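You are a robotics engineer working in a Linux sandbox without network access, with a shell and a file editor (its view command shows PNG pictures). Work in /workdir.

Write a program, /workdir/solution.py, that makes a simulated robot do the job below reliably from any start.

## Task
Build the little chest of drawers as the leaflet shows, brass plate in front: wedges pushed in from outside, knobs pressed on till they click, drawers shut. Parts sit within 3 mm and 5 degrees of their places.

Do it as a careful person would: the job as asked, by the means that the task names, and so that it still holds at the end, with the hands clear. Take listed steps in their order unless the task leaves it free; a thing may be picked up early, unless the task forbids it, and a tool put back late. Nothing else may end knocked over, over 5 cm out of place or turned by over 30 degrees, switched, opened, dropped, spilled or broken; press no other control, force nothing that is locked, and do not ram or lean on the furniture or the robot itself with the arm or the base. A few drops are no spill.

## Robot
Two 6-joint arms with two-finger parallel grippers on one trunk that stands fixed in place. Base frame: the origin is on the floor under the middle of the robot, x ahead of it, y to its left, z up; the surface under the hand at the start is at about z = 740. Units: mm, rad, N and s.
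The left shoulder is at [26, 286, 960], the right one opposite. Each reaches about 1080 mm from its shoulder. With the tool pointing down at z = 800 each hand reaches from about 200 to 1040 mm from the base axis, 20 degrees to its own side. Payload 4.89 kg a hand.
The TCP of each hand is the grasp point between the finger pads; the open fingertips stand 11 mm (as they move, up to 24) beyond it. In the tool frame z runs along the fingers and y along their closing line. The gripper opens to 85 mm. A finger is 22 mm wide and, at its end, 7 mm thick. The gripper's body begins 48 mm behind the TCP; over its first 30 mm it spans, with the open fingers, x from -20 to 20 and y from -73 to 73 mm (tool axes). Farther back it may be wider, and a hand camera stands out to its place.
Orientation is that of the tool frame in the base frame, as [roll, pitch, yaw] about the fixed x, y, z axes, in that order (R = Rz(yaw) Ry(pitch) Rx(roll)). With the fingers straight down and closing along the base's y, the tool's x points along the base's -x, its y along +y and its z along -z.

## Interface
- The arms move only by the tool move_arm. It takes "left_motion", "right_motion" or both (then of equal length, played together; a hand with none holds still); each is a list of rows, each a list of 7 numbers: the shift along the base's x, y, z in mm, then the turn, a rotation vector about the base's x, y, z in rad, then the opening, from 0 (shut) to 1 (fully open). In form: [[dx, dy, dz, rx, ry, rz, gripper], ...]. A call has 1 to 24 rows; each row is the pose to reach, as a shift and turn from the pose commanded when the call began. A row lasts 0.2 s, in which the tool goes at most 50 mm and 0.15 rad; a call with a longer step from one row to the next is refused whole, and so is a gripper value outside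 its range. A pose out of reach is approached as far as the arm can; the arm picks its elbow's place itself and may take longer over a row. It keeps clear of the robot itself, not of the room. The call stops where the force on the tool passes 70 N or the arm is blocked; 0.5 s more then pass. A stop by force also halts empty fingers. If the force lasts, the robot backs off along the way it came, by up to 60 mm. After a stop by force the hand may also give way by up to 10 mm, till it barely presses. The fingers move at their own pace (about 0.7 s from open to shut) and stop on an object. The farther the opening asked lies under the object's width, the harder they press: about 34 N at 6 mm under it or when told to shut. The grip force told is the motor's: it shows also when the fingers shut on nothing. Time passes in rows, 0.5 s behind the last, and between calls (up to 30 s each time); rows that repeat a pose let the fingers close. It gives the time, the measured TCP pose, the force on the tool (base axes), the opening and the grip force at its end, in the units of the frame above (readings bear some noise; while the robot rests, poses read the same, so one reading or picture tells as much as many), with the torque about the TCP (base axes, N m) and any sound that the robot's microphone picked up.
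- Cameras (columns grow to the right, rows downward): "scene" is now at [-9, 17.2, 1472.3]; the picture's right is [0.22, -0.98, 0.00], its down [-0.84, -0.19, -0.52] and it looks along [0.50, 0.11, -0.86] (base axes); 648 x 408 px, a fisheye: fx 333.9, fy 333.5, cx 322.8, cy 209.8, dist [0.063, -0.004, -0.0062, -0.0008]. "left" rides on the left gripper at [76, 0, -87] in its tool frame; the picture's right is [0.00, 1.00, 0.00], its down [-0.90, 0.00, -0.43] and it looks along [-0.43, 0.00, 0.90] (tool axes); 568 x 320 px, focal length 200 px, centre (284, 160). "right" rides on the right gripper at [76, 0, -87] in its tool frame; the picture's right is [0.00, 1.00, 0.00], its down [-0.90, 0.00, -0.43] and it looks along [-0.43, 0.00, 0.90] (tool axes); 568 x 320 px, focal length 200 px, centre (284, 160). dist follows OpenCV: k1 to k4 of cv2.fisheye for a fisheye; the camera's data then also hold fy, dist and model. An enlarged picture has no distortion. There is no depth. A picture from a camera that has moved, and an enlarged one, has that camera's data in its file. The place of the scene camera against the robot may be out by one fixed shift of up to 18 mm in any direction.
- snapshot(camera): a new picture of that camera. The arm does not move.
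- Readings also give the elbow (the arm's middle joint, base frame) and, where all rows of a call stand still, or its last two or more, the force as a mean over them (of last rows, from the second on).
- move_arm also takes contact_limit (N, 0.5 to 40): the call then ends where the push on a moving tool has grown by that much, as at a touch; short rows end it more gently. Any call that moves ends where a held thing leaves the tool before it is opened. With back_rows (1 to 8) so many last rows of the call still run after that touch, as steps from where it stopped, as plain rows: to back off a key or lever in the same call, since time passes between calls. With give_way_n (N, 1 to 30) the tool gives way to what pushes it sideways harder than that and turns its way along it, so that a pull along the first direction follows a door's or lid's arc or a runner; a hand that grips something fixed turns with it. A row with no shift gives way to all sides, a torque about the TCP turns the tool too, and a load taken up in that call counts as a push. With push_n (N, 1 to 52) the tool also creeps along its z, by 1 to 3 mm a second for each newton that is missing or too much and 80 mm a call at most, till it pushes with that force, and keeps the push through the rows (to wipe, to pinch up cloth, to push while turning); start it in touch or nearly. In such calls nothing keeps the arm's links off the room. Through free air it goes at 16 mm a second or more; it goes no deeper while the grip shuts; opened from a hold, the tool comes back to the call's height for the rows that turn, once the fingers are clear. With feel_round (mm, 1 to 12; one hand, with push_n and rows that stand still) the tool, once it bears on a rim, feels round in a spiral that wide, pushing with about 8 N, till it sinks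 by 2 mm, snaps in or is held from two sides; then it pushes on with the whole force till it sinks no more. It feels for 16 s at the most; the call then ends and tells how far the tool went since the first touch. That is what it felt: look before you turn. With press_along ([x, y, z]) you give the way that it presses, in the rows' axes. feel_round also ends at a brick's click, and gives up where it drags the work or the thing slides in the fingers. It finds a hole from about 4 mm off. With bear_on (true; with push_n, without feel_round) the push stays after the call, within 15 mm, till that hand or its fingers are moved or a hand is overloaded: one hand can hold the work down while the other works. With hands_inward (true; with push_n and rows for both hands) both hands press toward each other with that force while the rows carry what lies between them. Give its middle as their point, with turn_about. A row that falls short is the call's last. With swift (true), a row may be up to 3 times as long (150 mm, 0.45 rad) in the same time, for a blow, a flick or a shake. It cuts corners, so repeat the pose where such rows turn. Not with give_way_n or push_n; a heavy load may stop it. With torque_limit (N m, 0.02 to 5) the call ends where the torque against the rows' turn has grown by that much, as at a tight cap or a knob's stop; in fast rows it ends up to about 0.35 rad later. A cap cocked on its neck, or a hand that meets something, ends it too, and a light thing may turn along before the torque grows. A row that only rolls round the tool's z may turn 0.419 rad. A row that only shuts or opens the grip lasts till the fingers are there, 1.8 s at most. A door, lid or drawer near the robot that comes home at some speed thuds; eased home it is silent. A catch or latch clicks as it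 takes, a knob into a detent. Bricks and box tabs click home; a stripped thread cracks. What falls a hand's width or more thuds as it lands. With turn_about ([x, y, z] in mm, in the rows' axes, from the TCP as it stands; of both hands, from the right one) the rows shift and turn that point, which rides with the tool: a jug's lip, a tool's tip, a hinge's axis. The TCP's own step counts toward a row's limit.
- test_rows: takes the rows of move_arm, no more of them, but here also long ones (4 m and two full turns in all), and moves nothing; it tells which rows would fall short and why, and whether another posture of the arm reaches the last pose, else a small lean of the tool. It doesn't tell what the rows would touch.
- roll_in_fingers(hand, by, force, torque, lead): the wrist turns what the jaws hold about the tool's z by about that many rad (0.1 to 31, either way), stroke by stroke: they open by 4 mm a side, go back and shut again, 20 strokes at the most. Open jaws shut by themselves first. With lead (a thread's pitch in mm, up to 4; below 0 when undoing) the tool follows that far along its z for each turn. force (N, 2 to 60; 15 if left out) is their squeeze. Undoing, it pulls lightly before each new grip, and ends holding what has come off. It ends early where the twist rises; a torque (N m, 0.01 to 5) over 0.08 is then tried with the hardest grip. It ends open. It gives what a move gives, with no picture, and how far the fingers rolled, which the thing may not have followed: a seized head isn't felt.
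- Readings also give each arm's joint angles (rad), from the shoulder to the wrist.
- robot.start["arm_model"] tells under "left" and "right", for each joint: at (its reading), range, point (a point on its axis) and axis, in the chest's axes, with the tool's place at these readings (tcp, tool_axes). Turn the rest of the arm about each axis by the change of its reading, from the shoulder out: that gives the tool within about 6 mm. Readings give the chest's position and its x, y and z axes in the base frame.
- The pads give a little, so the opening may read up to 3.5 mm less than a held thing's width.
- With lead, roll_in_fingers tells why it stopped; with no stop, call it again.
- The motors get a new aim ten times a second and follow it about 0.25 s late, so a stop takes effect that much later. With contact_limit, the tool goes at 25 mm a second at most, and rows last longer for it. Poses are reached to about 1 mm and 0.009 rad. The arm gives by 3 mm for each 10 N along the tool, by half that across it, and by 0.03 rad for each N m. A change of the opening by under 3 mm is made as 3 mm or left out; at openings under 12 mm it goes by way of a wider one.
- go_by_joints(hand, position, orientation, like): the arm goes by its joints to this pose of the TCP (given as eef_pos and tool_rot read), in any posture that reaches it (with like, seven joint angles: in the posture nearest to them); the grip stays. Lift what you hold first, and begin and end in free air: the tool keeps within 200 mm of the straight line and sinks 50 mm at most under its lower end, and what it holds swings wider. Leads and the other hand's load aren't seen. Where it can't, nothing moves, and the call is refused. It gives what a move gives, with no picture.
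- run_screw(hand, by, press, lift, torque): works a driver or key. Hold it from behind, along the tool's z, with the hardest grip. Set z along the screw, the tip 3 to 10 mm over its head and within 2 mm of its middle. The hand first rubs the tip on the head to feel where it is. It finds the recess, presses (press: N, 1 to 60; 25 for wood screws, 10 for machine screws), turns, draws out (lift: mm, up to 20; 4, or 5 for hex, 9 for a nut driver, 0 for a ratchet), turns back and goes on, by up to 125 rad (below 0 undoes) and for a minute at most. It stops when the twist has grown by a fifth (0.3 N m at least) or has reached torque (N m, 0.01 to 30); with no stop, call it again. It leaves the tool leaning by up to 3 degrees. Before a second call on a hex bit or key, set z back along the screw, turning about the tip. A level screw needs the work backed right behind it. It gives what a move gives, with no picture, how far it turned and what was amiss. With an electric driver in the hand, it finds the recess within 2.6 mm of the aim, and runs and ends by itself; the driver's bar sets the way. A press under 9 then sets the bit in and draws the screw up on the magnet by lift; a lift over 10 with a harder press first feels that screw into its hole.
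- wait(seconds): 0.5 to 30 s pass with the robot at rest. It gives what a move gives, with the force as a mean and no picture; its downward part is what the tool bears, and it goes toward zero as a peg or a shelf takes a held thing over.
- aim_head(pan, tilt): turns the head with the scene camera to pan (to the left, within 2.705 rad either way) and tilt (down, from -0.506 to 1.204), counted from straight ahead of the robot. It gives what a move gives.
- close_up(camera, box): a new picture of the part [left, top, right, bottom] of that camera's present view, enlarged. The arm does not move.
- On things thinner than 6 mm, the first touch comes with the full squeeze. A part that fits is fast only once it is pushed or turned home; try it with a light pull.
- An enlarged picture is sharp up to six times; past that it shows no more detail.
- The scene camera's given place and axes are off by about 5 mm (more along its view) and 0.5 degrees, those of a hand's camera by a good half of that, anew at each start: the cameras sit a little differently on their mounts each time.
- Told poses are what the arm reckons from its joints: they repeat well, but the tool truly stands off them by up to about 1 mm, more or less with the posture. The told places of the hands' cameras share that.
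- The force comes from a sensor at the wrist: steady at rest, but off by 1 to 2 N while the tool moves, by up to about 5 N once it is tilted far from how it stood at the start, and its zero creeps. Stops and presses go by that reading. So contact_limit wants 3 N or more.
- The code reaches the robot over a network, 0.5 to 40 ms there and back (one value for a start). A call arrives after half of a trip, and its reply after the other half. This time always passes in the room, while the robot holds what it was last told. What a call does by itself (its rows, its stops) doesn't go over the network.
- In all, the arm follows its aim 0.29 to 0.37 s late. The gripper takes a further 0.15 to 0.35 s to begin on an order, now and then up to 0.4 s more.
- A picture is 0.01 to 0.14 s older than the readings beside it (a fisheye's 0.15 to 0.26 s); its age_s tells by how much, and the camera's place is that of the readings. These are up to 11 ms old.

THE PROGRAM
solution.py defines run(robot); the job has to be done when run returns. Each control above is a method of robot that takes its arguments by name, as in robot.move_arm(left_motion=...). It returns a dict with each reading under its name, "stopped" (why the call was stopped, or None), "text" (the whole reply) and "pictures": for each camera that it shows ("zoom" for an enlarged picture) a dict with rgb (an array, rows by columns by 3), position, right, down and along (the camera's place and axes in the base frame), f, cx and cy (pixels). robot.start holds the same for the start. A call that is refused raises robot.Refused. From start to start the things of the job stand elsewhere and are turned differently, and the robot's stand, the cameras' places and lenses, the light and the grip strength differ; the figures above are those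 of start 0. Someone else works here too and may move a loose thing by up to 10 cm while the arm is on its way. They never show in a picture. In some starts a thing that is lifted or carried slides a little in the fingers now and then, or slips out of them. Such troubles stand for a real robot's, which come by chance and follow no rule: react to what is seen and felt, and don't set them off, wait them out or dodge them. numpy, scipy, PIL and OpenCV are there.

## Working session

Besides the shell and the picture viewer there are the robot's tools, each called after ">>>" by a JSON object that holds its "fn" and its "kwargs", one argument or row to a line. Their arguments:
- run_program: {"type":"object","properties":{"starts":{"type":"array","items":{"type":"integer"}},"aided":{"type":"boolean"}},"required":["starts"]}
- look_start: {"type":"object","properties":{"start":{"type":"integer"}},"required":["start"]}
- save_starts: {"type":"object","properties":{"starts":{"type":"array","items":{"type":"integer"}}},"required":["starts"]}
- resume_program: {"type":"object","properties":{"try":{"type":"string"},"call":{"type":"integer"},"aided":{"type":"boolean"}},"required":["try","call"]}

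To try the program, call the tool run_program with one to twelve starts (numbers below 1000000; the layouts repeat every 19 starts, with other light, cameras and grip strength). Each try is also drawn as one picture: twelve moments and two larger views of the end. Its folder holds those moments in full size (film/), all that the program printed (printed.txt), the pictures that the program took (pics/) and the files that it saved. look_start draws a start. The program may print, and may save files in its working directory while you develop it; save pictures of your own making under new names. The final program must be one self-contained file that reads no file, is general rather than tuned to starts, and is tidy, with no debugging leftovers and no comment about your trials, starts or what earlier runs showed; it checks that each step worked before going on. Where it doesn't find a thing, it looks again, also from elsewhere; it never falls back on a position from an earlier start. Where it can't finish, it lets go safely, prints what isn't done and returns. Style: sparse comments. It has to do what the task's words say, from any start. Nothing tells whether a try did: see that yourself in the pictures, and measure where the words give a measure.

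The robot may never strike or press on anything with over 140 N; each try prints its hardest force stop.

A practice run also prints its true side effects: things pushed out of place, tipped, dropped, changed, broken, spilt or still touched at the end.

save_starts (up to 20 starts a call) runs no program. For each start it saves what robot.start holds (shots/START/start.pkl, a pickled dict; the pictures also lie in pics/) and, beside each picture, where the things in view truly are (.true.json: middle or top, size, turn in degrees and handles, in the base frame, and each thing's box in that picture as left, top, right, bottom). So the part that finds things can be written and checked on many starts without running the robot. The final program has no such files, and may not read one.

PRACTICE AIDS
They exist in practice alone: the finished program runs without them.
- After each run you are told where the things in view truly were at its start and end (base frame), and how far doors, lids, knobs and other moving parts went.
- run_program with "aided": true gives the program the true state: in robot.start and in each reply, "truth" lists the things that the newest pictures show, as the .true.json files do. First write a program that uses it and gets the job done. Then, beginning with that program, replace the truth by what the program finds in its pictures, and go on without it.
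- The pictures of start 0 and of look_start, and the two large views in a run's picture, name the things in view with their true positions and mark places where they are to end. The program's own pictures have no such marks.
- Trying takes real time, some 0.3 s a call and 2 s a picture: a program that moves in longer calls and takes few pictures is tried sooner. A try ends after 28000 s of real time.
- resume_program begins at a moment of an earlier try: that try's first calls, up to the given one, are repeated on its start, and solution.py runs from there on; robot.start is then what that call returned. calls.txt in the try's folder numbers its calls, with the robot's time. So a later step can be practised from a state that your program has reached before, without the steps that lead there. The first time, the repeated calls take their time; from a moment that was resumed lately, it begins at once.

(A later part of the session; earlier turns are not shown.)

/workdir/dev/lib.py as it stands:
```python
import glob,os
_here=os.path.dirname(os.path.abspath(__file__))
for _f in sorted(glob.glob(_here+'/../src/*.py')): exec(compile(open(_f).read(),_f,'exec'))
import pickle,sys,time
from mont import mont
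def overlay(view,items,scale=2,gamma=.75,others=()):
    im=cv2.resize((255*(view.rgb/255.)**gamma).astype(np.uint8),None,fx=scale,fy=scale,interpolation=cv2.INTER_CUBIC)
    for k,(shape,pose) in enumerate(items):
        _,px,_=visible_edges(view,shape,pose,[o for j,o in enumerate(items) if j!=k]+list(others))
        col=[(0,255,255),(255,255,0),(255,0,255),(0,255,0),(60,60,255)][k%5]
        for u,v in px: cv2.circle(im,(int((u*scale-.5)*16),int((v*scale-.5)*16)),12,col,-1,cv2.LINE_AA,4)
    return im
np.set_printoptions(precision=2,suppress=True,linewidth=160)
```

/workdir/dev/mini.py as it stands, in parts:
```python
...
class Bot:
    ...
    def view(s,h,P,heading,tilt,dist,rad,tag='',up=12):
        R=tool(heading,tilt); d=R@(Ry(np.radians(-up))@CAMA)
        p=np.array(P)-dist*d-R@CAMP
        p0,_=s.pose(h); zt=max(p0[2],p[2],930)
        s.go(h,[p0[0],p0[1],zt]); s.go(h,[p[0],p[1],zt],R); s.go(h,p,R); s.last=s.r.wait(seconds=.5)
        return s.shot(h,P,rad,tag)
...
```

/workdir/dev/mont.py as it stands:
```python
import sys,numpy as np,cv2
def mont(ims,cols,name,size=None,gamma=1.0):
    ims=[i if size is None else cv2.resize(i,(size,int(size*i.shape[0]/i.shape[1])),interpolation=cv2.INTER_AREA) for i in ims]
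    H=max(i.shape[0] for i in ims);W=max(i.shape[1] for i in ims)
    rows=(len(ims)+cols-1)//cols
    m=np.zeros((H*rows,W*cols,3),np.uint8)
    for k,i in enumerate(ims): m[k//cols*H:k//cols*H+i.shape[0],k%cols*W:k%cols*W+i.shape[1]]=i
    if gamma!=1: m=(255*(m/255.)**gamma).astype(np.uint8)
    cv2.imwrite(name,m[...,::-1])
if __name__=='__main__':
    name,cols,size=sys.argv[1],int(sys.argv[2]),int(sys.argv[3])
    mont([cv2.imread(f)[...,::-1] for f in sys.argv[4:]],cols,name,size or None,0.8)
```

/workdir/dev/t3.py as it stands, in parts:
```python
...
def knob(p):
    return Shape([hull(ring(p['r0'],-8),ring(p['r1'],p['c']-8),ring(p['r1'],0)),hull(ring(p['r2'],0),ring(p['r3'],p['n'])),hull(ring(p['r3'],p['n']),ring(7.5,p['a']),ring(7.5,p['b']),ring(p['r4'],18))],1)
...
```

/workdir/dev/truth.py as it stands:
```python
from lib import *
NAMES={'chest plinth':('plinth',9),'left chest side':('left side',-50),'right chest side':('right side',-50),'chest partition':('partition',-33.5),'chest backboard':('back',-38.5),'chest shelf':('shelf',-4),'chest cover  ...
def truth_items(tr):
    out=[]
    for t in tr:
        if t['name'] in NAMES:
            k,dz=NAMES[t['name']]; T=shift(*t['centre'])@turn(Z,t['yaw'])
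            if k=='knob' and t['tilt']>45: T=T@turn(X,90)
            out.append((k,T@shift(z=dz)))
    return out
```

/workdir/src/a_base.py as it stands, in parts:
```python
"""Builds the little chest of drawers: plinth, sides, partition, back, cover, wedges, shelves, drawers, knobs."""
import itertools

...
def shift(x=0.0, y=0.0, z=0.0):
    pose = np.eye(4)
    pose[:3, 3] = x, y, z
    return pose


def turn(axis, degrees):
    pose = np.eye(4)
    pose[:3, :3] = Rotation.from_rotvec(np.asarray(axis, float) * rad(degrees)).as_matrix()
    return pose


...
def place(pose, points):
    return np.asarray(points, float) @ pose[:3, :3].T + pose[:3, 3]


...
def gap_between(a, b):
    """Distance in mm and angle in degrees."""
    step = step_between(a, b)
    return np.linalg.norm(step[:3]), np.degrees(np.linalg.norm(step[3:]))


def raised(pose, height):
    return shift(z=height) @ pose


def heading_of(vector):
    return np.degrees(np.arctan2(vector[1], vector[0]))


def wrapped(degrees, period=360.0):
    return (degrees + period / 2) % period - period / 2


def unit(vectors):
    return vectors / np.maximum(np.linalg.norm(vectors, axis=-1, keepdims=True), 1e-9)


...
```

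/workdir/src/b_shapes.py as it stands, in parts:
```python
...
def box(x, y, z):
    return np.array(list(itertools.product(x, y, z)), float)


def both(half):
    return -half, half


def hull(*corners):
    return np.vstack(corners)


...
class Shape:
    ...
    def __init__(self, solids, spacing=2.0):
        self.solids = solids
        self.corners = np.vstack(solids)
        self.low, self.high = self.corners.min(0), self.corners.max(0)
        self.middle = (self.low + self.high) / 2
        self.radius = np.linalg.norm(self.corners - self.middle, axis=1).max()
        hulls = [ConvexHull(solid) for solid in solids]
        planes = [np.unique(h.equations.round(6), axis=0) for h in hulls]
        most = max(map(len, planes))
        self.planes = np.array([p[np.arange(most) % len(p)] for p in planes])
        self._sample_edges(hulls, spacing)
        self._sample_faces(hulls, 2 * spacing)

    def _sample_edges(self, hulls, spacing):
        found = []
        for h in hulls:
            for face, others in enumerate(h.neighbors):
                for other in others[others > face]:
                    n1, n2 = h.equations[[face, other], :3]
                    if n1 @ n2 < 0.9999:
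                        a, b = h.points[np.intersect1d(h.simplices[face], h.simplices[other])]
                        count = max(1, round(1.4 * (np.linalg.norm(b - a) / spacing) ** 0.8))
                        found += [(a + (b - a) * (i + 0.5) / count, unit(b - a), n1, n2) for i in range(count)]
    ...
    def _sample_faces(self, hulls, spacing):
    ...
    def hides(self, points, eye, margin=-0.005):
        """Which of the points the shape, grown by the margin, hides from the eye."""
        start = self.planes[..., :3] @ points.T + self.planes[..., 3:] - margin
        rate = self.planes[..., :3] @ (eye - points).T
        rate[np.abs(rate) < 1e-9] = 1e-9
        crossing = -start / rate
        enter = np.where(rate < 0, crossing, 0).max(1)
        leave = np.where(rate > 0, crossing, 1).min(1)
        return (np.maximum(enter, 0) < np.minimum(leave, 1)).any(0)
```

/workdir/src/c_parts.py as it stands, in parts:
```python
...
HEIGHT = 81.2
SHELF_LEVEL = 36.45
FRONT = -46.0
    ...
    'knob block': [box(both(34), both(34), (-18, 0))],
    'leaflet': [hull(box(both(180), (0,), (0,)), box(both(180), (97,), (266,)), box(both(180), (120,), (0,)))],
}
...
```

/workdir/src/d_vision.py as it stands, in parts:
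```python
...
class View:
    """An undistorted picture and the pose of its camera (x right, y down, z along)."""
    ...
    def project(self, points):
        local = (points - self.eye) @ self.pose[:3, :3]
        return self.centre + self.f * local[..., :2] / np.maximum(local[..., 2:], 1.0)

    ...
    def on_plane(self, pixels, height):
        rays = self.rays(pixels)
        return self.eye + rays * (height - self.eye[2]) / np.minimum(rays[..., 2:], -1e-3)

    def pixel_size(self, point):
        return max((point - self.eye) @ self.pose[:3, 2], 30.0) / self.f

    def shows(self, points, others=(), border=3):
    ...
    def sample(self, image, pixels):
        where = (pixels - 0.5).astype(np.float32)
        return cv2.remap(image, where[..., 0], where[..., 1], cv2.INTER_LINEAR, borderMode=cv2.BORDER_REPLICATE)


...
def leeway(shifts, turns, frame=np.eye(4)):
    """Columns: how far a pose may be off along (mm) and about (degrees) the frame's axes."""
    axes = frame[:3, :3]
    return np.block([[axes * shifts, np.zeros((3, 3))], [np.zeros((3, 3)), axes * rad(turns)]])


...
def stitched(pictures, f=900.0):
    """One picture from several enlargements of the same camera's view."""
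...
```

```bash
cd /workdir; python3 - <<'E'
import re
p='src/c_parts.py'; s=open(p).read()
s=s.replace("""    'leaflet': [hull(box(both(180), (0,), (0,)), box(both(180), (97,), (266,)), box(both(180), (120,), (0,)))],""",
"""    'leaflet': [hull(box(both(210), (0, 3), (0,)), box(both(210), (139, 142), (265,))), box(both(210), (1, 193), (0, 2))],""")
s+='''
# Where each part belongs, in the order of the leaflet, and the way along which it goes in.
PLACES = [
    ('left side', shift(-64), -Z), ('right side', shift(64), -Z), ('partition', shift(y=-6), -Z),
    ('back', shift(y=38.35), -Z), ('cover', shift(z=HEIGHT), -Z),
    ('wedge', shift(-71.5, 0, HEIGHT + 12), X), ('wedge', shift(71.5, 0, HEIGHT + 12) @ turn(Z, 180), -X),
    *(('shelf', shift(x, FRONT + 40, SHELF_LEVEL), Y) for x in both(32)),
    *(('drawer', shift(x, FRONT + 40, z), Y) for z in (SHELF_LEVEL + 8, 0) for x in both(32)),
    *(('knob', shift(x, FRONT, z + 18.3) @ turn(X, 90), Y) for z in (0, SHELF_LEVEL + 8) for x in both(32)),
]
IN_RACK = {'left side': shift(-60, 0, 1), 'right side': shift(60, 0, 1), 'partition': shift(z=1), 'back': shift(0, 82, -12)}
IN_BLOCK = [shift(x, y) for x in both(19) for y in both(19)]
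COLOUR = {'plinth': 'dark', 'cover': 'dark', 'knob': 'dark', 'left side': 'red', 'right side': 'red', 'partition': 'red',
          'shelf': 'red', 'back': 'pale', 'wedge': 'pale', 'drawer': 'pale', 'rack': 'blond', 'knob block': 'blond',
          'leaflet': 'white'}

# The turns in which a part may lie on the table, the usual one first.
LEVEL, ON_FACES = np.eye(4), [turn(Y, 90), turn(Y, -90)]
RESTS = {
    'left side': ON_FACES, 'right side': ON_FACES, 'partition': ON_FACES[:1], 'back': [turn(X, 90)],
    'wedge': [LEVEL, turn(X, 90), turn(X, -90), turn(X, 180), turn(Y, -90)],
    'drawer': [LEVEL, *ON_FACES, turn(X, 90), turn(X, -90), turn(X, 180)],
    'knob': [turn(X, 76), turn(X, 90), turn(X, 180)],
}


def resting(shape, rest):
    """The shape turned so, lying on the table with its middle over the origin."""
    middle = place(rest, shape.middle)
    return shift(-middle[0], -middle[1], TABLE - place(rest, shape.corners)[:, 2].min()) @ rest
'''
open(p,'w').write(s)

p='src/b_shapes.py'; s=open(p).read()
s=s.replace('''        self.solids = solids
        self.corners = np.vstack(solids)
        self.low, self.high = self.corners.min(0), self.corners.max(0)
        self.middle = (self.low + self.high) / 2
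        self.radius = np.linalg.norm(self.corners - self.middle, axis=1).max()
        hulls = [ConvexHull(solid) for solid in solids]
''','''        hulls = [ConvexHull(solid) for solid in solids]
''').replace('''        self._sample_faces(hulls, 2 * spacing)

''','''        self._sample_faces(hulls, 2 * spacing)
        self._measure(solids)

    def _measure(self, solids):
        self.solids = solids
        self.corners = np.vstack(solids)
        self.middle = (self.corners.min(0) + self.corners.max(0)) / 2
        self.radius = np.linalg.norm(self.corners - self.middle, axis=1).max()
        self.cloud = np.vstack([self.corners, self.points, self.skin])

''')
s+='''

class Group(Shape):
    """Several shapes at fixed poses to each other."""

    def __init__(self, members):
        self.members = [(shape, inv(pose)) for shape, pose in members]
        for name in ('points', 'skin'):
            setattr(self, name, np.vstack([place(pose, getattr(shape, name)) for shape, pose in members]))
        for name in ('along', 'n1', 'n2'):
            setattr(self, name, np.vstack([getattr(shape, name) @ pose[:3, :3].T for shape, pose in members]))
        self.soft = np.concatenate([shape.soft for shape, _ in members])
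        self._measure([place(pose, solid) for shape, pose in members for solid in shape.solids])

    def depth(self, points):
        return np.max([shape.depth(place(back, points)) for shape, back in self.members], axis=0)

    def hides(self, points, eye, margin=-0.005):
        hidden = np.zeros(len(points), bool)
        for shape, back in self.members:
            hidden[~hidden] = shape.hides(place(back, points[~hidden]), place(back, eye), margin)
        return hidden
'''
s=s.replace('''        """Which of the points the shape, grown by the margin, hides from the eye."""
        start = self.planes[..., :3] @ points.T + self.planes[..., 3:] - margin
        rate = self.planes[..., :3] @ (eye - points).T
        rate[np.abs(rate) < 1e-9] = 1e-9
        crossing = -start / rate
        enter = np.where(rate < 0, crossing, 0).max(1)
        leave = np.where(rate > 0, crossing, 1).min(1)
        return (np.maximum(enter, 0) < np.minimum(leave, 1)).any(0)
''','''        """Which of the points the shape, grown by the margin, hides from the eye."""
        hidden = np.linalg.norm(np.cross(unit(points - eye), self.middle - eye), axis=1) < self.radius + 2 * abs(margin)
        start = self.planes[..., :3] @ points[hidden].T + self.planes[..., 3:] - margin
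        rate = self.planes[..., :3] @ (eye - points[hidden]).T
        rate[np.abs(rate) < 1e-9] = 1e-9
        crossing = -start / rate
        enter = np.where(rate < 0, crossing, 0).max(1)
        leave = np.where(rate > 0, crossing, 1).min(1)
        hidden[hidden] = (np.maximum(enter, 0) < np.minimum(leave, 1)).any(0)
        return hidden
''')
open(p,'w').write(s)
E
cat > src/e_find.py <<'E'

# ---------------------------------------------------------------- finding

# Per colour: middle and spread of log(red/green), log(blue/green) against the table's, and the range of brightness.
TINTS = {'green': ((0.0, 0.0), (0.08, 0.12), (-1.2, 0.6)), 'dark': ((0.49, -0.08), (0.1, 0.12), (-1.5, -0.05)),
         'red': ((0.7, -0.26), (0.1, 0.14), (-1.4, 0.5)), 'pale': ((0.28, -0.05), (0.09, 0.12), (-0.6, 1.2)),
         'blond': ((0.35, -0.16), (0.08, 0.1), (-0.7, 0.8)), 'white': ((0.22, 0.08), (0.08, 0.1), (-0.1, 1.5))}


def tint_of(rgb):
    red, green, blue = np.log(cv2.GaussianBlur(rgb.astype(np.float32), (0, 0), 1.0) + 6).transpose(2, 0, 1)
    return np.dstack([red - green, blue - green, green])


def table_tint(rgb):
    tints = tint_of(rgb)[::3, ::3].reshape(-1, 3)
    tints = tints[(tints[:, 1] < 0.1) & (tints[:, 2] > 3)]
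    return np.median(tints[tints[:, 0] < np.percentile(tints[:, 0], 3) + 0.08], axis=0)


class Colours(dict):
    """For each colour, how well each pixel of a view has it."""

    def __init__(self, view, reference):
        super().__init__()
        self.tints = tint_of(view.rgb) - reference.astype(np.float32)

    def __missing__(self, name):
        if isinstance(name, tuple):
            self[name] = np.max([self[one] for one in name], axis=0)
        else:
            middle, spread, (least, most) = TINTS[name]
            off = (((self.tints[..., :2] - np.float32(middle)) / np.float32(spread)) ** 2).sum(2)
            self[name] = 1 / (1 + (off / 2.5) ** 2) * ((self.tints[..., 2] > least) & (self.tints[..., 2] < most))
        return self[name]


def outline(view, shape, pose, size, origin=(0, 0), scale=1.0):
    mask = np.zeros(size, np.uint8)
    for solid in shape.solids:
        corners = ((view.project(place(pose, solid)) - origin) * scale - 0.5).clip(-5000, 5000)
        cv2.fillConvexPoly(mask, cv2.convexHull(np.rint(corners * 16).astype(np.int32)), 1, shift=4)
    return mask


def patches(view, mask, shape, rests):
    """Poses at which the shape's outline fits a patch of the mask, with their scores, best first."""
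    rows, columns = np.nonzero(mask[::3, ::3] > 0.5)
    found = []
    for rest in rests:
        height = place(rest, shape.middle)[2]
        spots = view.on_plane(np.c_[columns, rows] * 3.0, height)
        cells, counts = np.unique(np.round(spots[:, :2] / (1.2 * shape.radius)), axis=0, return_counts=True)
        for cell, count in sorted(zip(cells, counts), key=lambda pair: -pair[1])[:40]:
            spot = np.r_[cell * 1.2 * shape.radius, height]
            scale = min(20 * view.pixel_size(spot) / shape.radius, 1.5)
            if count * (3 * scale) ** 2 < 25:
                continue
            centre = view.project(spot)
            warp = np.c_[np.eye(2) * scale, 48 - (centre - 0.5) * scale - 0.5]
            patch = cv2.GaussianBlur(cv2.warpAffine(mask, 2 * warp + [0, 0, 0.5], (192, 192)), (0, 0), 0.8)
            patch = cv2.resize(patch, (96, 96), interpolation=cv2.INTER_AREA)
            best = []
            for heading in range(0, 360, 12):
                pose = shift(*spot[:2]) @ turn(Z, heading) @ rest
                inside = outline(view, shape, pose, (60, 60), centre - 30 / scale, scale).astype(np.float32)
                around = cv2.dilate(inside, np.ones((5, 5))) - inside
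                scores = cv2.matchTemplate(patch, inside / max(inside.sum(), 1) - 0.7 * around / max(around.sum(), 1),
                                           cv2.TM_CCORR)
                _, score, _, at = cv2.minMaxLoc(scores)
                best.append((score, shift(*(view.on_plane(centre + (np.array(at) - 18) / scale, height) - spot)) @ pose))
            found += [one for i, one in enumerate(best) if best[i - 1][0] <= one[0] > best[(i + 1) % len(best)][0]]
    distinct = []
    for score, pose in sorted(found, key=lambda one: -one[0]):
        gaps = [gap_between(pose, other) for _, other in distinct]
        if score > 0.3 and not any(distance < 0.3 * shape.radius and angle < 20 for distance, angle in gaps):
            distinct.append((score, pose))
    return distinct


class Table:
    """The table top as a rectangle; its frame has x along the front edge and y away from the robot."""

    def __init__(self, view, green):
        mask = cv2.morphologyEx((green > 0.5).astype(np.uint8), cv2.MORPH_OPEN, np.ones((7, 7)))
        edge = max(cv2.findContours(mask, cv2.RETR_EXTERNAL, cv2.CHAIN_APPROX_SIMPLE)[0], key=cv2.contourArea)
        corners = view.on_plane(cv2.approxPolyDP(cv2.convexHull(edge), 4, True)[:, 0], TABLE)
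        sides = (np.roll(corners, 1, axis=0) - corners) @ [1, 1j, 0]
        heading = np.degrees(np.angle((sides ** 4 / np.abs(sides) ** 2).sum())) / 4
        self.pose = shift(z=TABLE) @ turn(Z, wrapped(heading + 112, 90) - 112)
        local = place(inv(self.pose), corners)[:, :2]
        self.low, self.high = local.min(0), local.max(0)

    def margin(self, points):
        """How far inside the table's edges the points lie."""
        local = place(inv(self.pose), points)[..., :2]
        return np.minimum(local - self.low, self.high - local).min(-1)
E
cat > dev/t9.py <<'E'
from lib import *
ims=[]
for s in range(19):
    d=pickle.load(open(f'data/survey{s}.pkl','rb'))
    t=time.time()
    v=View(stitched(d['pics'][1:],800))
    ref=table_tint(v.rgb); C=Colours(v,ref); T=Table(v,C['green'])
    print(s,ref,heading_of(T.pose[:3,0]).round(1),T.low,T.high,round(time.time()-t,2))
    if s in (0,5,12,18):
        im=np.dstack([C['red'],C['pale'],C['dark']]); im2=np.dstack([C['blond'],C['green'],C['white']])
        ims+=[(i[200:1000,350:1500]*255).astype(np.uint8) for i in (im,im2)]
mont(ims,2,'pics/cls.png',800)
E
python3 dev/t9.py
```

```text
0 [-0.17 -0.14  4.36] -88.3 [-766.62  189.69] [405.39 911.63] 1.79
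1 [-0.22 -0.14  4.6 ] -135.0 [-1887.39   193.26] [-167.7   870.83] 1.35
2 [-0.18 -0.17  4.45] -135.3 [-1966.26   152.63] [-230.85  829.99] 0.81
3 [-0.19 -0.15  4.36] -135.1 [-1906.91   148.3 ] [-178.91  820.83] 1.06
4 [-0.22 -0.13  4.33] -135.1 [-1846.39   202.23] [-124.05  869.99] 0.78
5 [-0.29 -0.03  4.23] -135.9 [-1810.68   254.09] [-68.65 930.4 ] 0.9
6 [-0.2  -0.17  4.3 ] -135.3 [-1773.21   283.79] [-28.2  953.51] 1.08
7 [-0.17 -0.13  4.27] -134.6 [-1767.21   309.52] [-21.63 990.25] 0.84
8 [-0.23 -0.13  4.3 ] -135.3 [-1855.08   181.68] [-133.    845.12] 0.85
9 [-0.18 -0.14  4.45] -135.2 [-1978.61   141.03] [-186.58  834.73] 1.03
10 [-0.13 -0.19  4.51] -134.8 [-1803.57   215.52] [-74.46 896.93] 0.87
11 [-0.22 -0.14  4.26] -135.0 [-1932.16   186.6 ] [-172.18  872.78] 0.8
12 [-0.24 -0.11  4.35] -134.8 [-1772.93   301.5 ] [-37.23 980.  ] 0.93
13 [-0.22 -0.09  4.35] -131.1 [-965.59  201.42] [-72.   903.27] 1.25
14 [-0.21 -0.12  4.34] -87.8 [-776.01  192.12] [389.69 904.8 ] 0.9
15 [-0.17 -0.2   4.22] -134.5 [-1936.58   146.47] [-217.91  821.05] 0.86
16 [-0.23 -0.07  4.39] -135.1 [-1931.48   235.45] [-175.67  913.5 ] 0.92
17 [-0.17 -0.15  4.53] -135.1 [-1855.72   258.79] [-117.08  933.7 ] 0.79
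18 [-0.23 -0.11  4.44] -89.5 [-1050.9    346.21] [ 427.13 1050.42] 0.92
```

View /workdir/pics/cls.png

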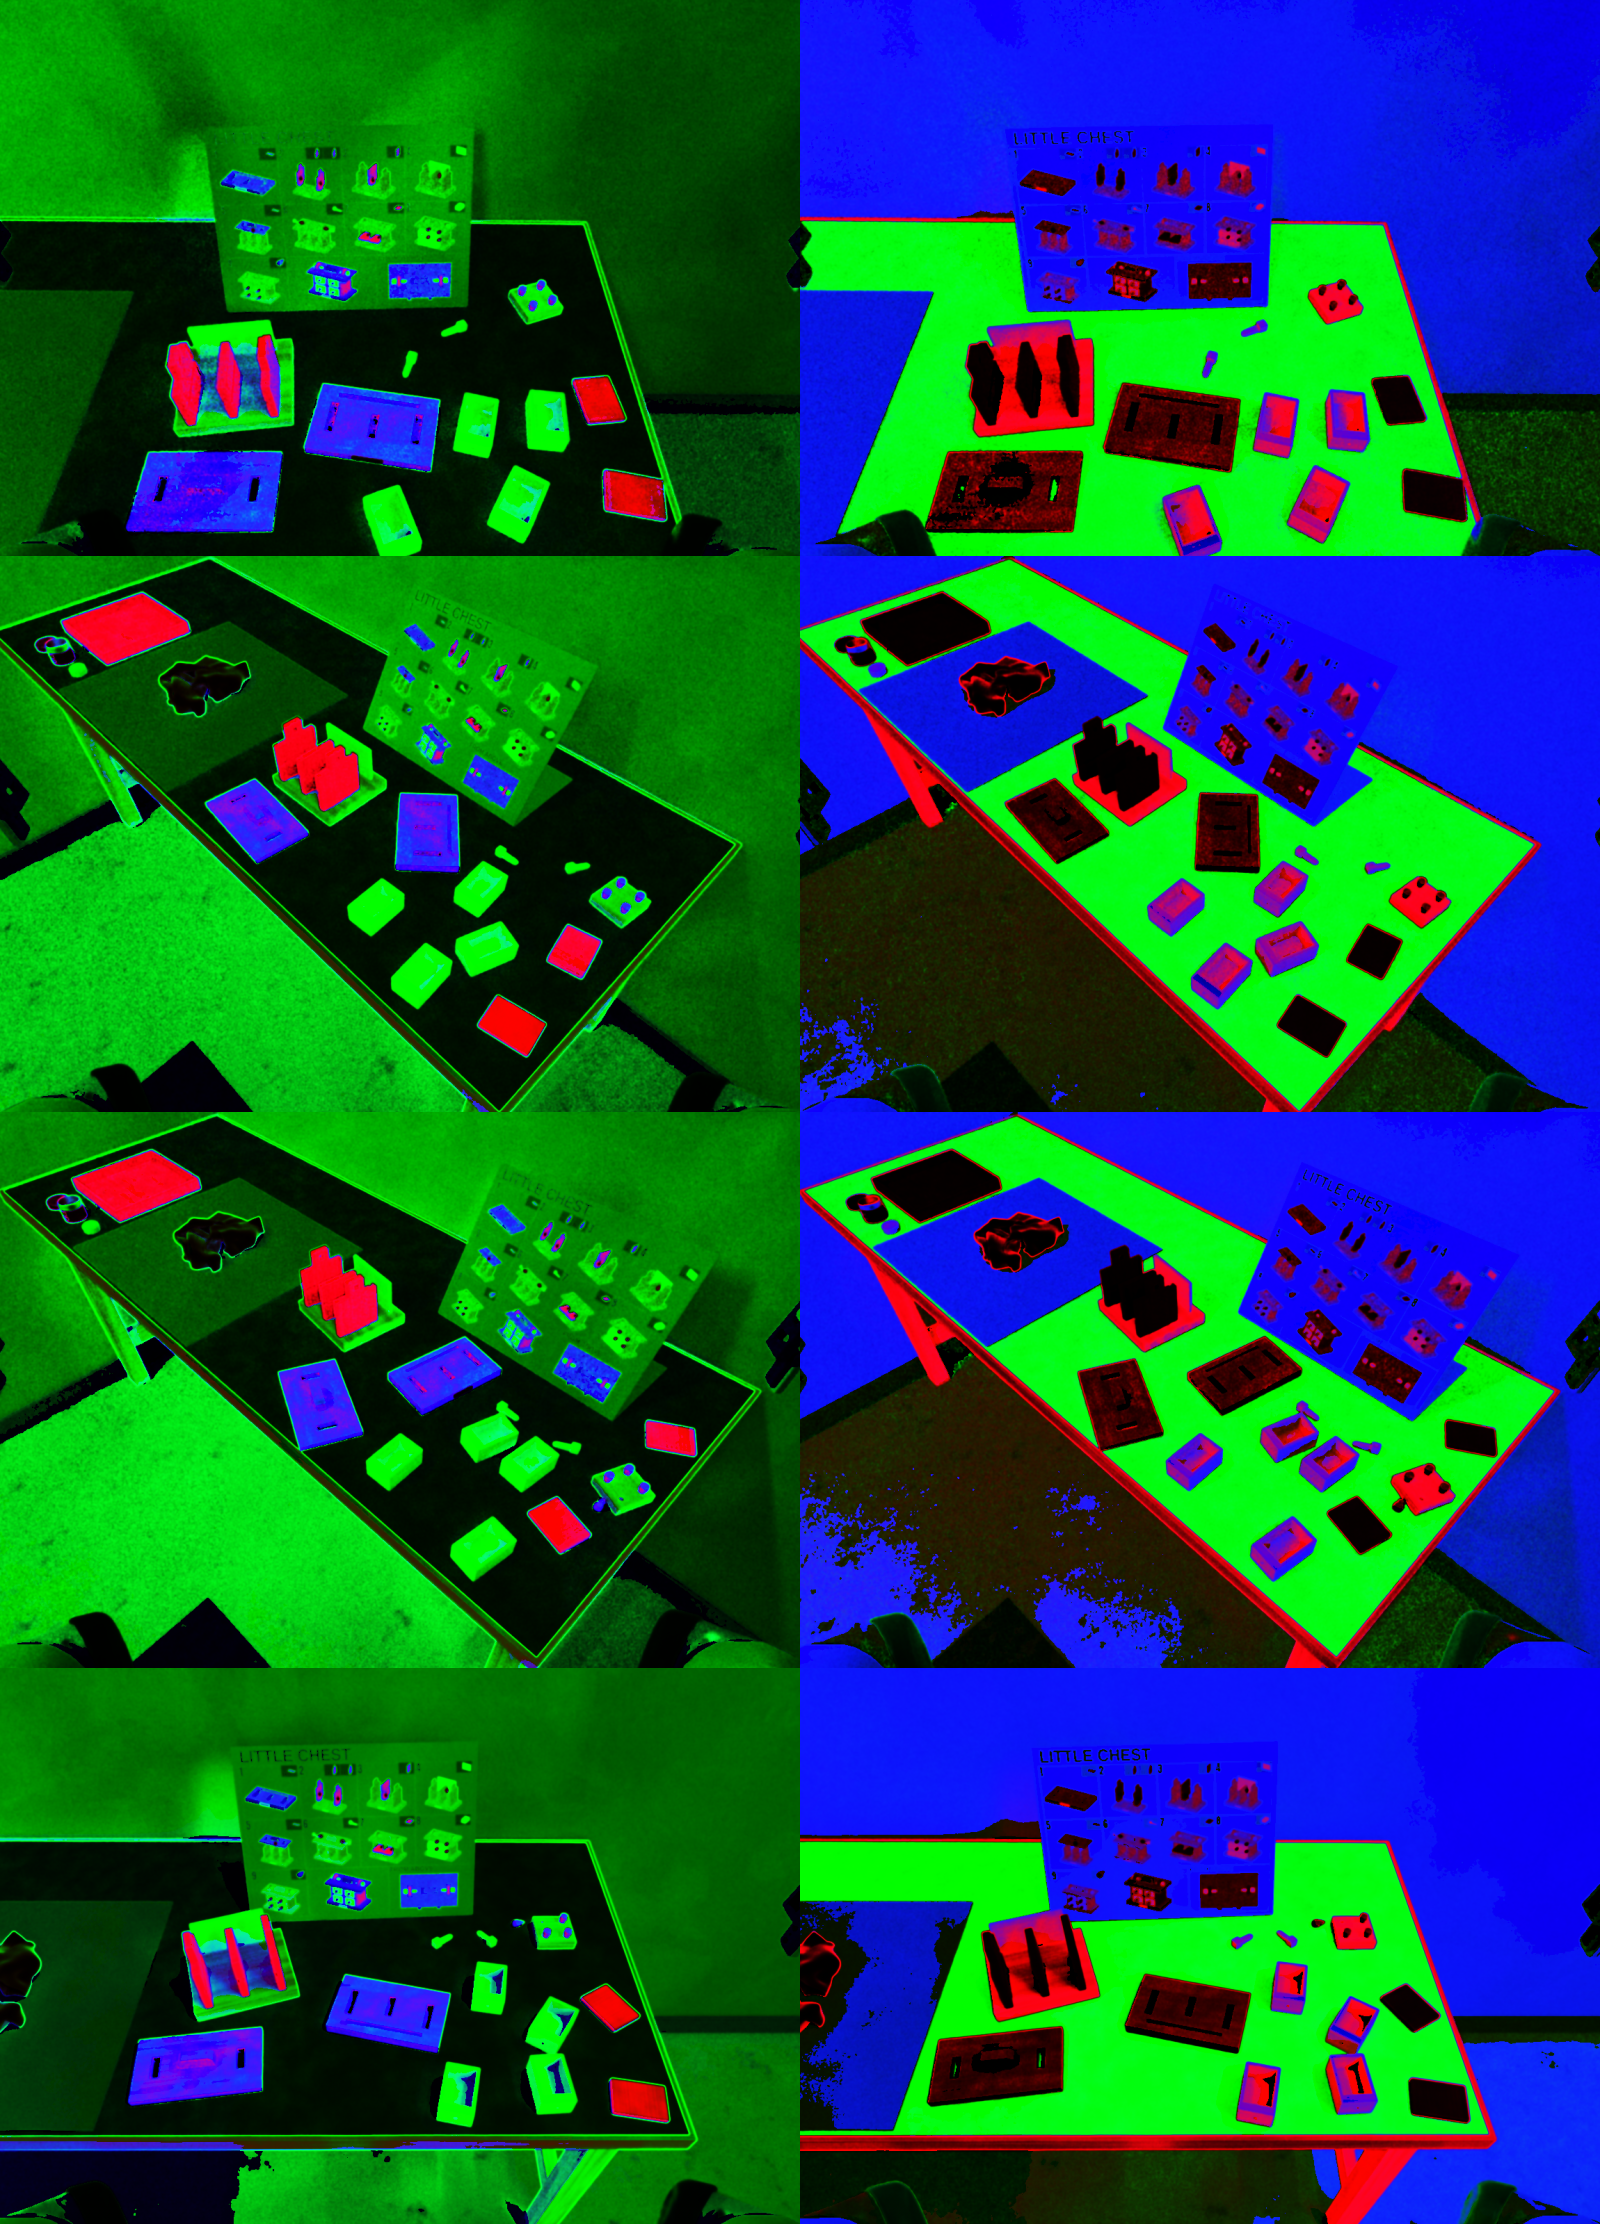

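```bash
cd /workdir; python3 - <<'E'
p='src/e_find.py'; s=open(p).read()
s=s.replace("""        edge = max(cv2.findContours(mask, cv2.RETR_EXTERNAL, cv2.CHAIN_APPROX_SIMPLE)[0], key=cv2.contourArea)
""","""        edges = cv2.findContours(mask, cv2.RETR_EXTERNAL, cv2.CHAIN_APPROX_SIMPLE)[0]
        edge = np.vstack([one for one in edges if cv2.contourArea(one) > 0.03 * mask.sum()])
""")
s=s.replace(""",
         'blond': ((0.35, -0.16), (0.08, 0.1), (-0.7, 0.8)), 'white': ((0.22, 0.08), (0.08, 0.1), (-0.1, 1.5))}""",""",
         'blond': ((0.35, -0.16), (0.08, 0.1), (-0.7, 0.8)), 'white': ((0.24, 0.06), (0.12, 0.14), (-0.3, 1.5))}
WOOD = ('dark', 'red', 'pale', 'blond')""")
s+='''
    def in_view(self, view):
        corners = place(self.pose, box(*np.c_[self.low, self.high], (0,)))
        steps = np.linspace(0, 1, 60)[:, None, None, None]
        points = (corners * steps + corners[:, None] * (1 - steps)).reshape(-1, 3)
        points = points[(points - view.eye) @ view.pose[:3, 2] > 30]
        mask = np.zeros(view.size[::-1], np.uint8)
        if len(points):
            cv2.fillConvexPoly(mask, cv2.convexHull(view.project(points).astype(np.int32)), 1)
        return mask


class Thing:
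    def __init__(self, kind, pose):
        self.kind, self.pose, self.shape = kind, pose, SHAPES[kind]

    @property
    def middle(self):
        return place(self.pose, self.shape.middle)


class Scene:
    """What is known of the table and the things on it."""

    def __init__(self):
        self.table, self.things = None, []
        self.wanted = collections.Counter(['leaflet', 'plinth', 'rack', 'knob block'] + [kind for kind, _, _ in PLACES])
        self.built = [(SHAPES['plinth'], LEVEL)]
        self.chest_shape = SHAPES['plinth']

    def all(self, kind):
        return [thing for thing in self.things if thing.kind == kind]

    def missing(self, kind):
        return self.wanted[kind] - len(self.all(kind))

    def besides(self, *things):
        return [(thing.shape, thing.pose) for thing in self.things if thing not in things]

    def sureness(self, view, kind, shape, fit, others):
        """Edge match times the share of the thing's face that has its colour."""
        points = place(fit.pose, shape.skin[::1 + len(shape.skin) // 300])
        points = points[view.shows(points, others)]
        if len(points) < 5:
            return 0.0
        colour = COLOUR[kind] if shape is SHAPES[kind] else WOOD
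        return fit.match * min(1.0, view.sample(view.colours[colour], view.project(points)[None]).mean() / 0.6)

    def search(self, view, kind, shape=None, count=1, rests=None, rise=2.0):
        """Up to so many poses of the kind in the parts of the view that no known thing explains."""
        shape = shape or (self.chest_shape if kind == 'plinth' else SHAPES[kind])
        mask = view.colours[COLOUR[kind] if shape is SHAPES[kind] else WOOD].copy()
        off_table = self.table.in_view(view) == 0
        mask[off_table] = 0.45 if shape.radius > 100 else 0
        for other, pose in self.besides():
            mask[cv2.dilate(outline(view, other, pose, mask.shape), np.ones((3, 3))) > 0] = 0.3
        rests = [resting(shape, rest) for rest in rests or RESTS.get(kind, [LEVEL])]
        spots = [one for one in patches(view, mask, shape, rests) if self.table.margin(place(one[1], shape.middle)) > 0]
        slack, fits = 3 + 0.08 * shape.radius, []
        for score, pose in spots[:4 + 3 * count]:
            if score > 0.5 * spots[0][0]:
                fit = Fit([view], shape, pose, leeway((slack, slack, rise), (0, 0, 10)), self.besides())
                fits.append((self.sureness(view, kind, shape, fit, self.besides()), score, fit.pose))
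        found = []
        for sureness, score, pose in sorted(fits, key=lambda one: -one[0] * one[1] ** 0.5):
            note(kind, round(sureness, 2), round(score, 2), pose[:3, 3], heading_of(pose[:3, 0]))
            if sureness > 0.45 and all(np.linalg.norm(place(pose, shape.middle) - place(other, shape.middle))
                                       > 0.8 * shape.radius for other in found):
                found.append(pose)
        return found[:count]

    def confirm(self, view, kind, pose, slack=3.0):
        """Adds a thing if the view shows it at about that pose."""
        shape, others = SHAPES[kind], self.besides()
        fit = Fit([view], shape, pose, leeway((slack, slack, 1), (0, 0, 0 if kind == 'knob' else 2)), others)
        note('confirm', kind, self.sureness(view, kind, shape, fit, others))
        if self.missing(kind) > 0 and self.sureness(view, kind, shape, fit, others) > 0.4:
            self.things.append(Thing(kind, pose))

    def discover(self, view):
        """Looks for all that is missing."""
        for kind in ('leaflet', 'plinth', 'cover', 'rack', 'knob block', 'drawer', 'shelf', *IN_RACK, 'wedge', 'knob'):
            if kind == 'rack' and self.missing(kind):
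                parts = [part for part in IN_RACK if self.missing(part)]
                group = Group([(SHAPES[kind], LEVEL)] + [(SHAPES[part], IN_RACK[part]) for part in parts])
                for pose in self.search(view, kind, group):
                    self.things += [Thing(kind, pose)] + [Thing(part, pose @ IN_RACK[part]) for part in parts]
                continue
            if kind == 'knob':
                for block, seat in itertools.product(self.all('knob block'), IN_BLOCK):
                    if all(gap_between(knob.pose, block.pose @ seat)[0] > 10 for knob in self.all(kind)):
                        self.confirm(view, kind, block.pose @ seat)
            rests = RESTS.get(kind, [LEVEL])
            for some in (rests[:1], rests[1:]):
                if some and self.missing(kind) > 0:
                    self.things += [Thing(kind, pose) for pose in self.search(view, kind, None, self.missing(kind), some)]
        for chest in self.all('plinth'):
            chest.shape = self.chest_shape
'''
open(p,'w').write(s)
p='src/a_base.py'; s=open(p).read()
s=s.replace("import itertools","import collections\nimport itertools")
open(p,'w').write(s)
E
cat > src/a_dev.py <<'E'


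NOTES = True
np.set_printoptions(precision=2, suppress=True, linewidth=200)


def note(*words):
    if NOTES:
        print(*[round(float(w), 2) if isinstance(w, (float, np.floating)) else w for w in words], flush=True)
E
cat > dev/t9.py <<'E'
from lib import *
import lib
from truth import truth_items
ims=[]
lib.NOTES=len(sys.argv)==2
for s in map(int,sys.argv[1:]):
    d=pickle.load(open(f'data/survey{s}.pkl','rb'))
    t=time.time()
    pic=stitched(d['pics'][1:],800)
    v=View(pic); v.colours=Colours(v,table_tint(v.rgb))
    S=Scene(); S.table=Table(v,v.colours['green'])
    S.things+=[Thing('leaflet',p) for p in S.search(v,'leaflet',rise=15)]
    pl=S.search(v,'plinth',rise=15)[0]
    pl=Fit([v],SHAPES['plinth'],pl,leeway((30,30,30),(0,0,2)),search=False).pose
    dz=758-pl[2,3]
    v.pose=raised(v.pose,dz)
    S=Scene(); S.table=Table(v,v.colours['green'])
    S.discover(v)
    tr=truth_items(d['truth'])
    off=[p for k,p in tr if k=='plinth'][0][:3,3]-S.all('plinth')[0].pose[:3,3]
    errs=[]
    for k,p in tr:
        c=S.all(k)
        if not c: errs.append(k+' none'); continue
        th=min(c,key=lambda th:np.linalg.norm(th.middle+off-place(p,th.shape.middle)))
        e=np.linalg.norm(th.middle+off-place(p,th.shape.middle)); a=wrapped(heading_of(th.pose[:3,0])-heading_of(p[:3,0]),{'shelf':180,'cover':180,'knob':1}.get(k,360))
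        if e>6 or abs(a)>4: errs.append(f'{k} {e:.0f} {a:.0f}')
    print(s,'dz',round(dz,1),off,'missing',{k:S.missing(k) for k in S.wanted if S.missing(k)},errs,round(time.time()-t,1),flush=True)
    ims.append(overlay(v,S.besides(),1)[200:1050,400:1450])
    pickle.dump((S.table,[(t.kind,t.pose) for t in S.things],off),open(f'data/scene{s}.pkl','wb'))
mont(ims,1 if len(ims)==1 else 3,'pics/det.png',None if len(ims)==1 else 640)
E
python3 dev/t9.py 10
```

```text
leaflet 0.4 0.54 [1089.29  516.76  738.42] 45.1
leaflet 0.34 0.45 [1037.84  492.9   744.07] 126.4
leaflet 0.21 0.39 [850.2  348.31 729.4 ] -45.31
leaflet 0.15 0.44 [826.87 357.11 730.09] -67.08
leaflet 0.12 0.39 [1024.99  733.54  743.63] -146.83
leaflet 0.12 0.38 [945.37 557.35 727.06] -169.71
leaflet 0.1 0.38 [1068.17  702.34  726.79] 169.25
plinth 0.77 0.85 [634.55  44.18 756.27] 114.35
plinth 0.61 0.84 [634.55  44.19 756.31] -65.67
plinth 0.42 0.86 [775.2  319.37 766.82] 38.42
plinth 0.41 0.86 [775.19 319.42 766.87] -141.5
plinth 0.31 0.49 [650.15  91.22 759.27] -155.78
plinth 0.31 0.49 [649.38  90.76 760.52] 24.13
plinth 0.14 0.49 [764.64 303.31 748.28] -51.17
leaflet 0.42 0.54 [1090.08  517.44  739.36] 44.99
leaflet 0.26 0.45 [1043.83  496.45  739.95] 124.37
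leaflet 0.2 0.38 [771.44 441.49 739.64] -73.94
leaflet 0.19 0.39 [837.53 337.98 739.59] -44.94
leaflet 0.15 0.44 [815.27 355.12 739.72] -66.51
leaflet 0.14 0.38 [1079.03  691.66  739.98] 174.28
leaflet 0.13 0.39 [1033.39  739.26  740.1 ] -146.93
plinth 0.77 0.85 [634.59  44.18 758.01] 114.35
plinth 0.61 0.85 [634.61  44.19 758.02] -65.67
plinth 0.38 0.85 [787.59 325.16 758.72] 38.04
plinth 0.37 0.85 [789.92 324.91 757.54] -140.86
plinth 0.31 0.49 [652.49  91.36 758.11] 24.14
plinth 0.31 0.49 [652.33  91.57 758.17] -155.81
plinth 0.21 0.49 [786.67 274.01 758.06] -51.16
cover 0.73 0.85 [796.43 326.93 738.62] 38.54
cover 0.73 0.85 [796.43 326.93 738.62] -141.46
cover 0.19 0.42 [763.53 302.98 739.46] 128.9
cover 0.18 0.42 [763.53 302.98 739.46] -51.1
cover 0.11 0.44 [ 831.26 -233.41  739.58] -11.0
cover 0.11 0.44 [ 831.25 -233.38  739.59] 168.99
rack 0.73 0.75 [894.07 184.77 760.13] -112.53
rack 0.32 0.66 [921.26 172.94 760.89] 67.43
rack 0.28 0.66 [937.32 201.29 762.18] 157.49
rack 0.23 0.62 [893.45 173.76 762.26] -42.76
rack 0.21 0.56 [916.51 165.77 762.07] -4.46
rack 0.15 0.56 [1353.78  713.36  761.87] -33.3
rack 0.11 0.55 [1373.94  670.26  761.67] -68.43
knob block 0.84 0.78 [ 485.59 -287.81  758.13] -47.02
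knob block 0.84 0.78 [ 485.59 -287.81  758.13] 132.98
knob block 0.84 0.75 [ 485.59 -287.8   758.13] 43.02
knob block 0.84 0.75 [ 485.59 -287.8   758.13] -136.98
knob block 0.43 0.52 [ 493.77 -280.23  758.  ] 43.03
knob block 0.3 0.52 [ 490.17 -274.67  757.62] -23.71
knob block 0.3 0.52 [ 490.17 -274.67  757.62] 156.29
drawer 0.81 0.84 [ 517.   -173.22  739.83] -130.06
drawer 0.8 0.85 [554.56 -81.19 739.75] -146.29
drawer 0.8 0.85 [375.53 -39.87 739.62] -129.73
drawer 0.8 0.82 [437.51   8.51 739.62] -139.39
drawer 0.71 0.85 [ 516.68 -172.71  739.71] 49.72
drawer 0.7 0.84 [554.54 -80.65 739.45] 33.65
drawer 0.69 0.84 [437.48   8.89 739.3 ] 40.63
drawer 0.68 0.84 [375.39 -39.53 739.42] 50.24
drawer 0.43 0.53 [574.19 -84.86 740.09] 123.01
drawer 0.35 0.55 [ 535.45 -170.83  740.07] 142.8
drawer 0.35 0.53 [438.8   28.93 739.98] 129.79
drawer 0.34 0.55 [ 536.3  -170.51  740.23] -39.19
drawer 0.29 0.59 [551.36 -79.85 739.7 ] -28.9
drawer 0.27 0.59 [553.48 -81.01 739.91] 152.7
drawer 0.23 0.53 [429.22  20.89 739.83] -49.92
drawer 0.23 0.51 [553.17 -95.35 739.33] -69.57
shelf 0.83 0.85 [ 402.89 -198.85  740.31] -121.33
shelf 0.83 0.85 [ 402.89 -198.85  740.31] 58.67
shelf 0.76 0.84 [ 669.67 -399.81  740.53] 144.0
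shelf 0.76 0.84 [ 669.67 -399.81  740.53] -36.0
shelf 0.35 0.58 [1320.52  765.    739.24] 46.27
shelf 0.35 0.58 [1320.51  765.    739.24] -133.72
shelf 0.26 0.6 [ 670.72 -400.01  739.91] 74.5
shelf 0.26 0.6 [ 670.72 -400.01  739.91] -105.5
shelf 0.25 0.61 [ 669.75 -400.62  739.86] -148.13
shelf 0.25 0.61 [ 669.75 -400.62  739.86] 31.88
wedge 0.87 0.77 [ 657.95 -198.9   739.99] 73.13
wedge 0.6 0.53 [ 918.09 -105.19  740.41] 171.03
wedge 0.55 0.53 [ 918.36 -104.66  739.36] -20.5
wedge 0.44 0.58 [ 651.06 -196.76  739.05] -105.5
wedge 0.42 0.51 [ 952.09 -294.7   740.1 ] 25.67
wedge 0.39 0.57 [ 656.43 -198.37  739.42] -83.13
wedge 0.41 0.5 [ 947.78 -278.07  740.99] 135.49
wedge 0.4 0.51 [ 920.92 -296.73  739.75] 155.28
wedge 0.29 0.5 [1018.56 -230.24  739.92] -121.6
wedge 0.26 0.53 [1018.73 -230.    739.32] 45.0
confirm knob 0.79
confirm knob 0.01
confirm knob 0.73
confirm knob 0.76
knob 0.64 0.72 [ 490.38 -237.89  745.86] -122.39
knob 0.48 0.56 [996.52 -85.8  745.47] -58.75
knob 0.46 0.57 [ 879.34 -114.72  744.91] 28.66
knob 0.41 0.59 [ 885.87 -126.07  745.29] -151.43
knob 0.38 0.56 [ 834.43 -174.13  745.9 ] 48.95
knob 0.38 0.56 [ 897.53 -214.28  746.09] 178.1
knob 0.36 0.56 [ 888.25 -195.03  746.09] 49.67
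10 dz 1.8 [-11.59  10.82  -0.01] missing {'leaflet': 1} ['wedge 102 32'] 68.8
```

```bash
cd /workdir; python3 - <<'E'
p='src/e_find.py'; s=open(p).read()
s=s.replace("""        mask[off_table] = 0.45 if shape.radius > 100 else 0
""","""        mask[off_table] = 0.3
""")
s=s.replace("""        off_table = self.table.in_view(view) == 0
        mask[off_table] = 0.3
""","""        mask[self.table.in_view(view) == 0] = 0.3
""")
s=s.replace("""            if count * (3 * scale) ** 2 < 25:""","""            if count * (3 * scale) ** 2 < 25 or np.hypot(*spot[:2]) > 1300:""")
s=s.replace("""    def confirm(self""","""    def find_leaflet(self, view):
        \"\"\"Its foot is a straight white edge along the table, with green in front and at both ends.\"\"\"
        xs, ys = (np.arange(low, high, 5.0) for low, high in zip(self.table.low, self.table.high))
        ground = place(self.table.pose, np.stack(np.broadcast_arrays(xs, ys[:, None], 0), -1))
        lead = view.sample(view.colours['white'] - view.colours['green'], view.project(ground))
        across, deep = np.meshgrid(*[np.arange(-50, 51) * 5.0] * 2)
        best = -np.inf, None
        for angle in range(-30, 31, 2):
            x, y = place(turn(Z, -angle), np.stack([across, deep, 0 * deep], -1)).transpose(2, 0, 1)[:2]
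            inside = (np.abs(x) < 210) & (y > 0) & (y < 25)
            around = (np.abs(x) < 240) & (np.abs(y) < 25) & ~inside
            scores = cv2.filter2D(lead, -1, inside / inside.sum() - around / around.sum(), borderType=cv2.BORDER_CONSTANT)
            _, score, _, (column, row) = cv2.minMaxLoc(scores)
            best = max(best, (score, self.table.pose @ shift(xs[column], ys[row]) @ turn(Z, angle)), key=lambda one: one[0])
        note('leaflet', best[0], best[1][:3, 3], heading_of(best[1][:3, 0]))
        if best[0] > 0.9:
            self.things.append(Thing('leaflet', Fit([view], SHAPES['leaflet'], best[1], leeway((25, 8, 2), (0, 0, 2))).pose))

    def confirm(self""")
s=s.replace("""        for kind in ('leaflet', 'plinth', 'cover',""","""        if self.missing('leaflet'):
            self.find_leaflet(view)
        for kind in ('plinth', 'cover',""")
open(p,'w').write(s)
p='dev/t9.py'; s=open(p).read()
s=s.replace("S.things+=[Thing('leaflet',p) for p in S.search(v,'leaflet',rise=15)]","S.find_leaflet(v)")
open(p,'w').write(s)
E
cd /workdir; python3 -m cProfile -s tottime dev/t9.py 10 | grep -v "^\(plinth\|cover\|drawer\|shelf\|knob\|rack\)" | head -48 | cut -c1-150
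```

```text
leaflet 1.55 [ 848.21 -104.85  740.  ] -130.83
leaflet 1.52 [ 851.63 -102.14  740.  ] -130.83
wedge 0.87 0.77 [ 657.95 -198.9   739.99] 73.13
wedge 0.82 0.73 [ 731.38 -127.4   739.84] 42.42
wedge 0.64 0.49 [ 667.57 -218.14  740.21] -18.91
wedge 0.55 0.47 [ 732.26 -145.71  740.08] -35.55
wedge 0.44 0.58 [ 651.06 -196.76  739.05] -105.5
wedge 0.46 0.49 [ 654.29 -212.04  739.95] 72.12
wedge 0.42 0.57 [ 723.63 -125.67  738.98] -140.8
wedge 0.42 0.56 [ 728.84 -130.91  739.79] -109.46
wedge 0.46 0.46 [ 735.56 -135.17  740.22] 9.84
wedge 0.39 0.57 [ 656.43 -198.37  739.42] -83.13
confirm knob 0.79
confirm knob 0.01
confirm knob 0.73
confirm knob 0.76
10 dz 1.8 [-11.59  10.82  -0.01] missing {} [] 35.9
         2675353 function calls (2656153 primitive calls) in 39.769 seconds

   Ordered by: internal time

   ncalls  tottime  percall  cumtime  percall filename:lineno(function)
     3180   14.416    0.005   14.416    0.005 {matchTemplate}
      324    5.081    0.016    6.738    0.021 d_vision.py:89(score)
    78264    1.620    0.000    1.620    0.000 {method 'reduce' of 'numpy.ufunc' objects}
       62    1.311    0.021    1.311    0.021 {filter2D}
    27398    0.871    0.000    0.879    0.000 _methods.py:98(_clip)
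        1    0.862    0.862    1.330    1.330 d_vision.py:179(stitched)
        1    0.858    0.858    1.021    1.021 lib.py:6(overlay)
      7/4    0.819    0.117    1.561    0.390 e_find.py:29(__missing__)
    48268    0.811    0.000    0.811    0.000 {method 'astype' of 'numpy.ndarray' objects}
     3782    0.576    0.000    1.224    0.000 b_shapes.py:90(hides)
        9    0.543    0.060   19.535    2.171 e_find.py:47(patches)
      245    0.494    0.002    2.749    0.011 d_vision.py:72(__init__)
    27586    0.485    0.000    0.502    0.000 d_vision.py:20(project)
     1062    0.466    0.000    0.504    0.000 d_vision.py:95(nearest)
      118    0.456    0.004    0.456    0.004 {warpAffine}
     7824    0.433    0.000    1.593    0.000 a_base.py:53(step_between)
     1310    0.424    0.000    0.424    0.000 {remap}
    35602    0.379    0.000    0.394    0.000 a_base.py:41(place)
      433    0.370    0.001    0.370    0.001 {GaussianBlur}
     3252    0.342    0.000    1.533    0.000 e_find.py:39(outline)
        2    0.304    0.152    0.304    0.152 _shape_base_impl.py:676(dstack)
     7825    0.292    0.000    0.582    0.000 numeric.py:2373(isclose)
    37626    0.285    0.000    0.664    0.000 _linalg.py:2623(norm)
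     3340    0.262    0.000    0.278    0.000 a_base.py:28(turn)
       13    0.255    0.020    0.899    0.069 b_shapes.py:58(_sample_edges)
      325    0.254    0.001    0.296    0.001 b_shapes.py:86(depth)
```

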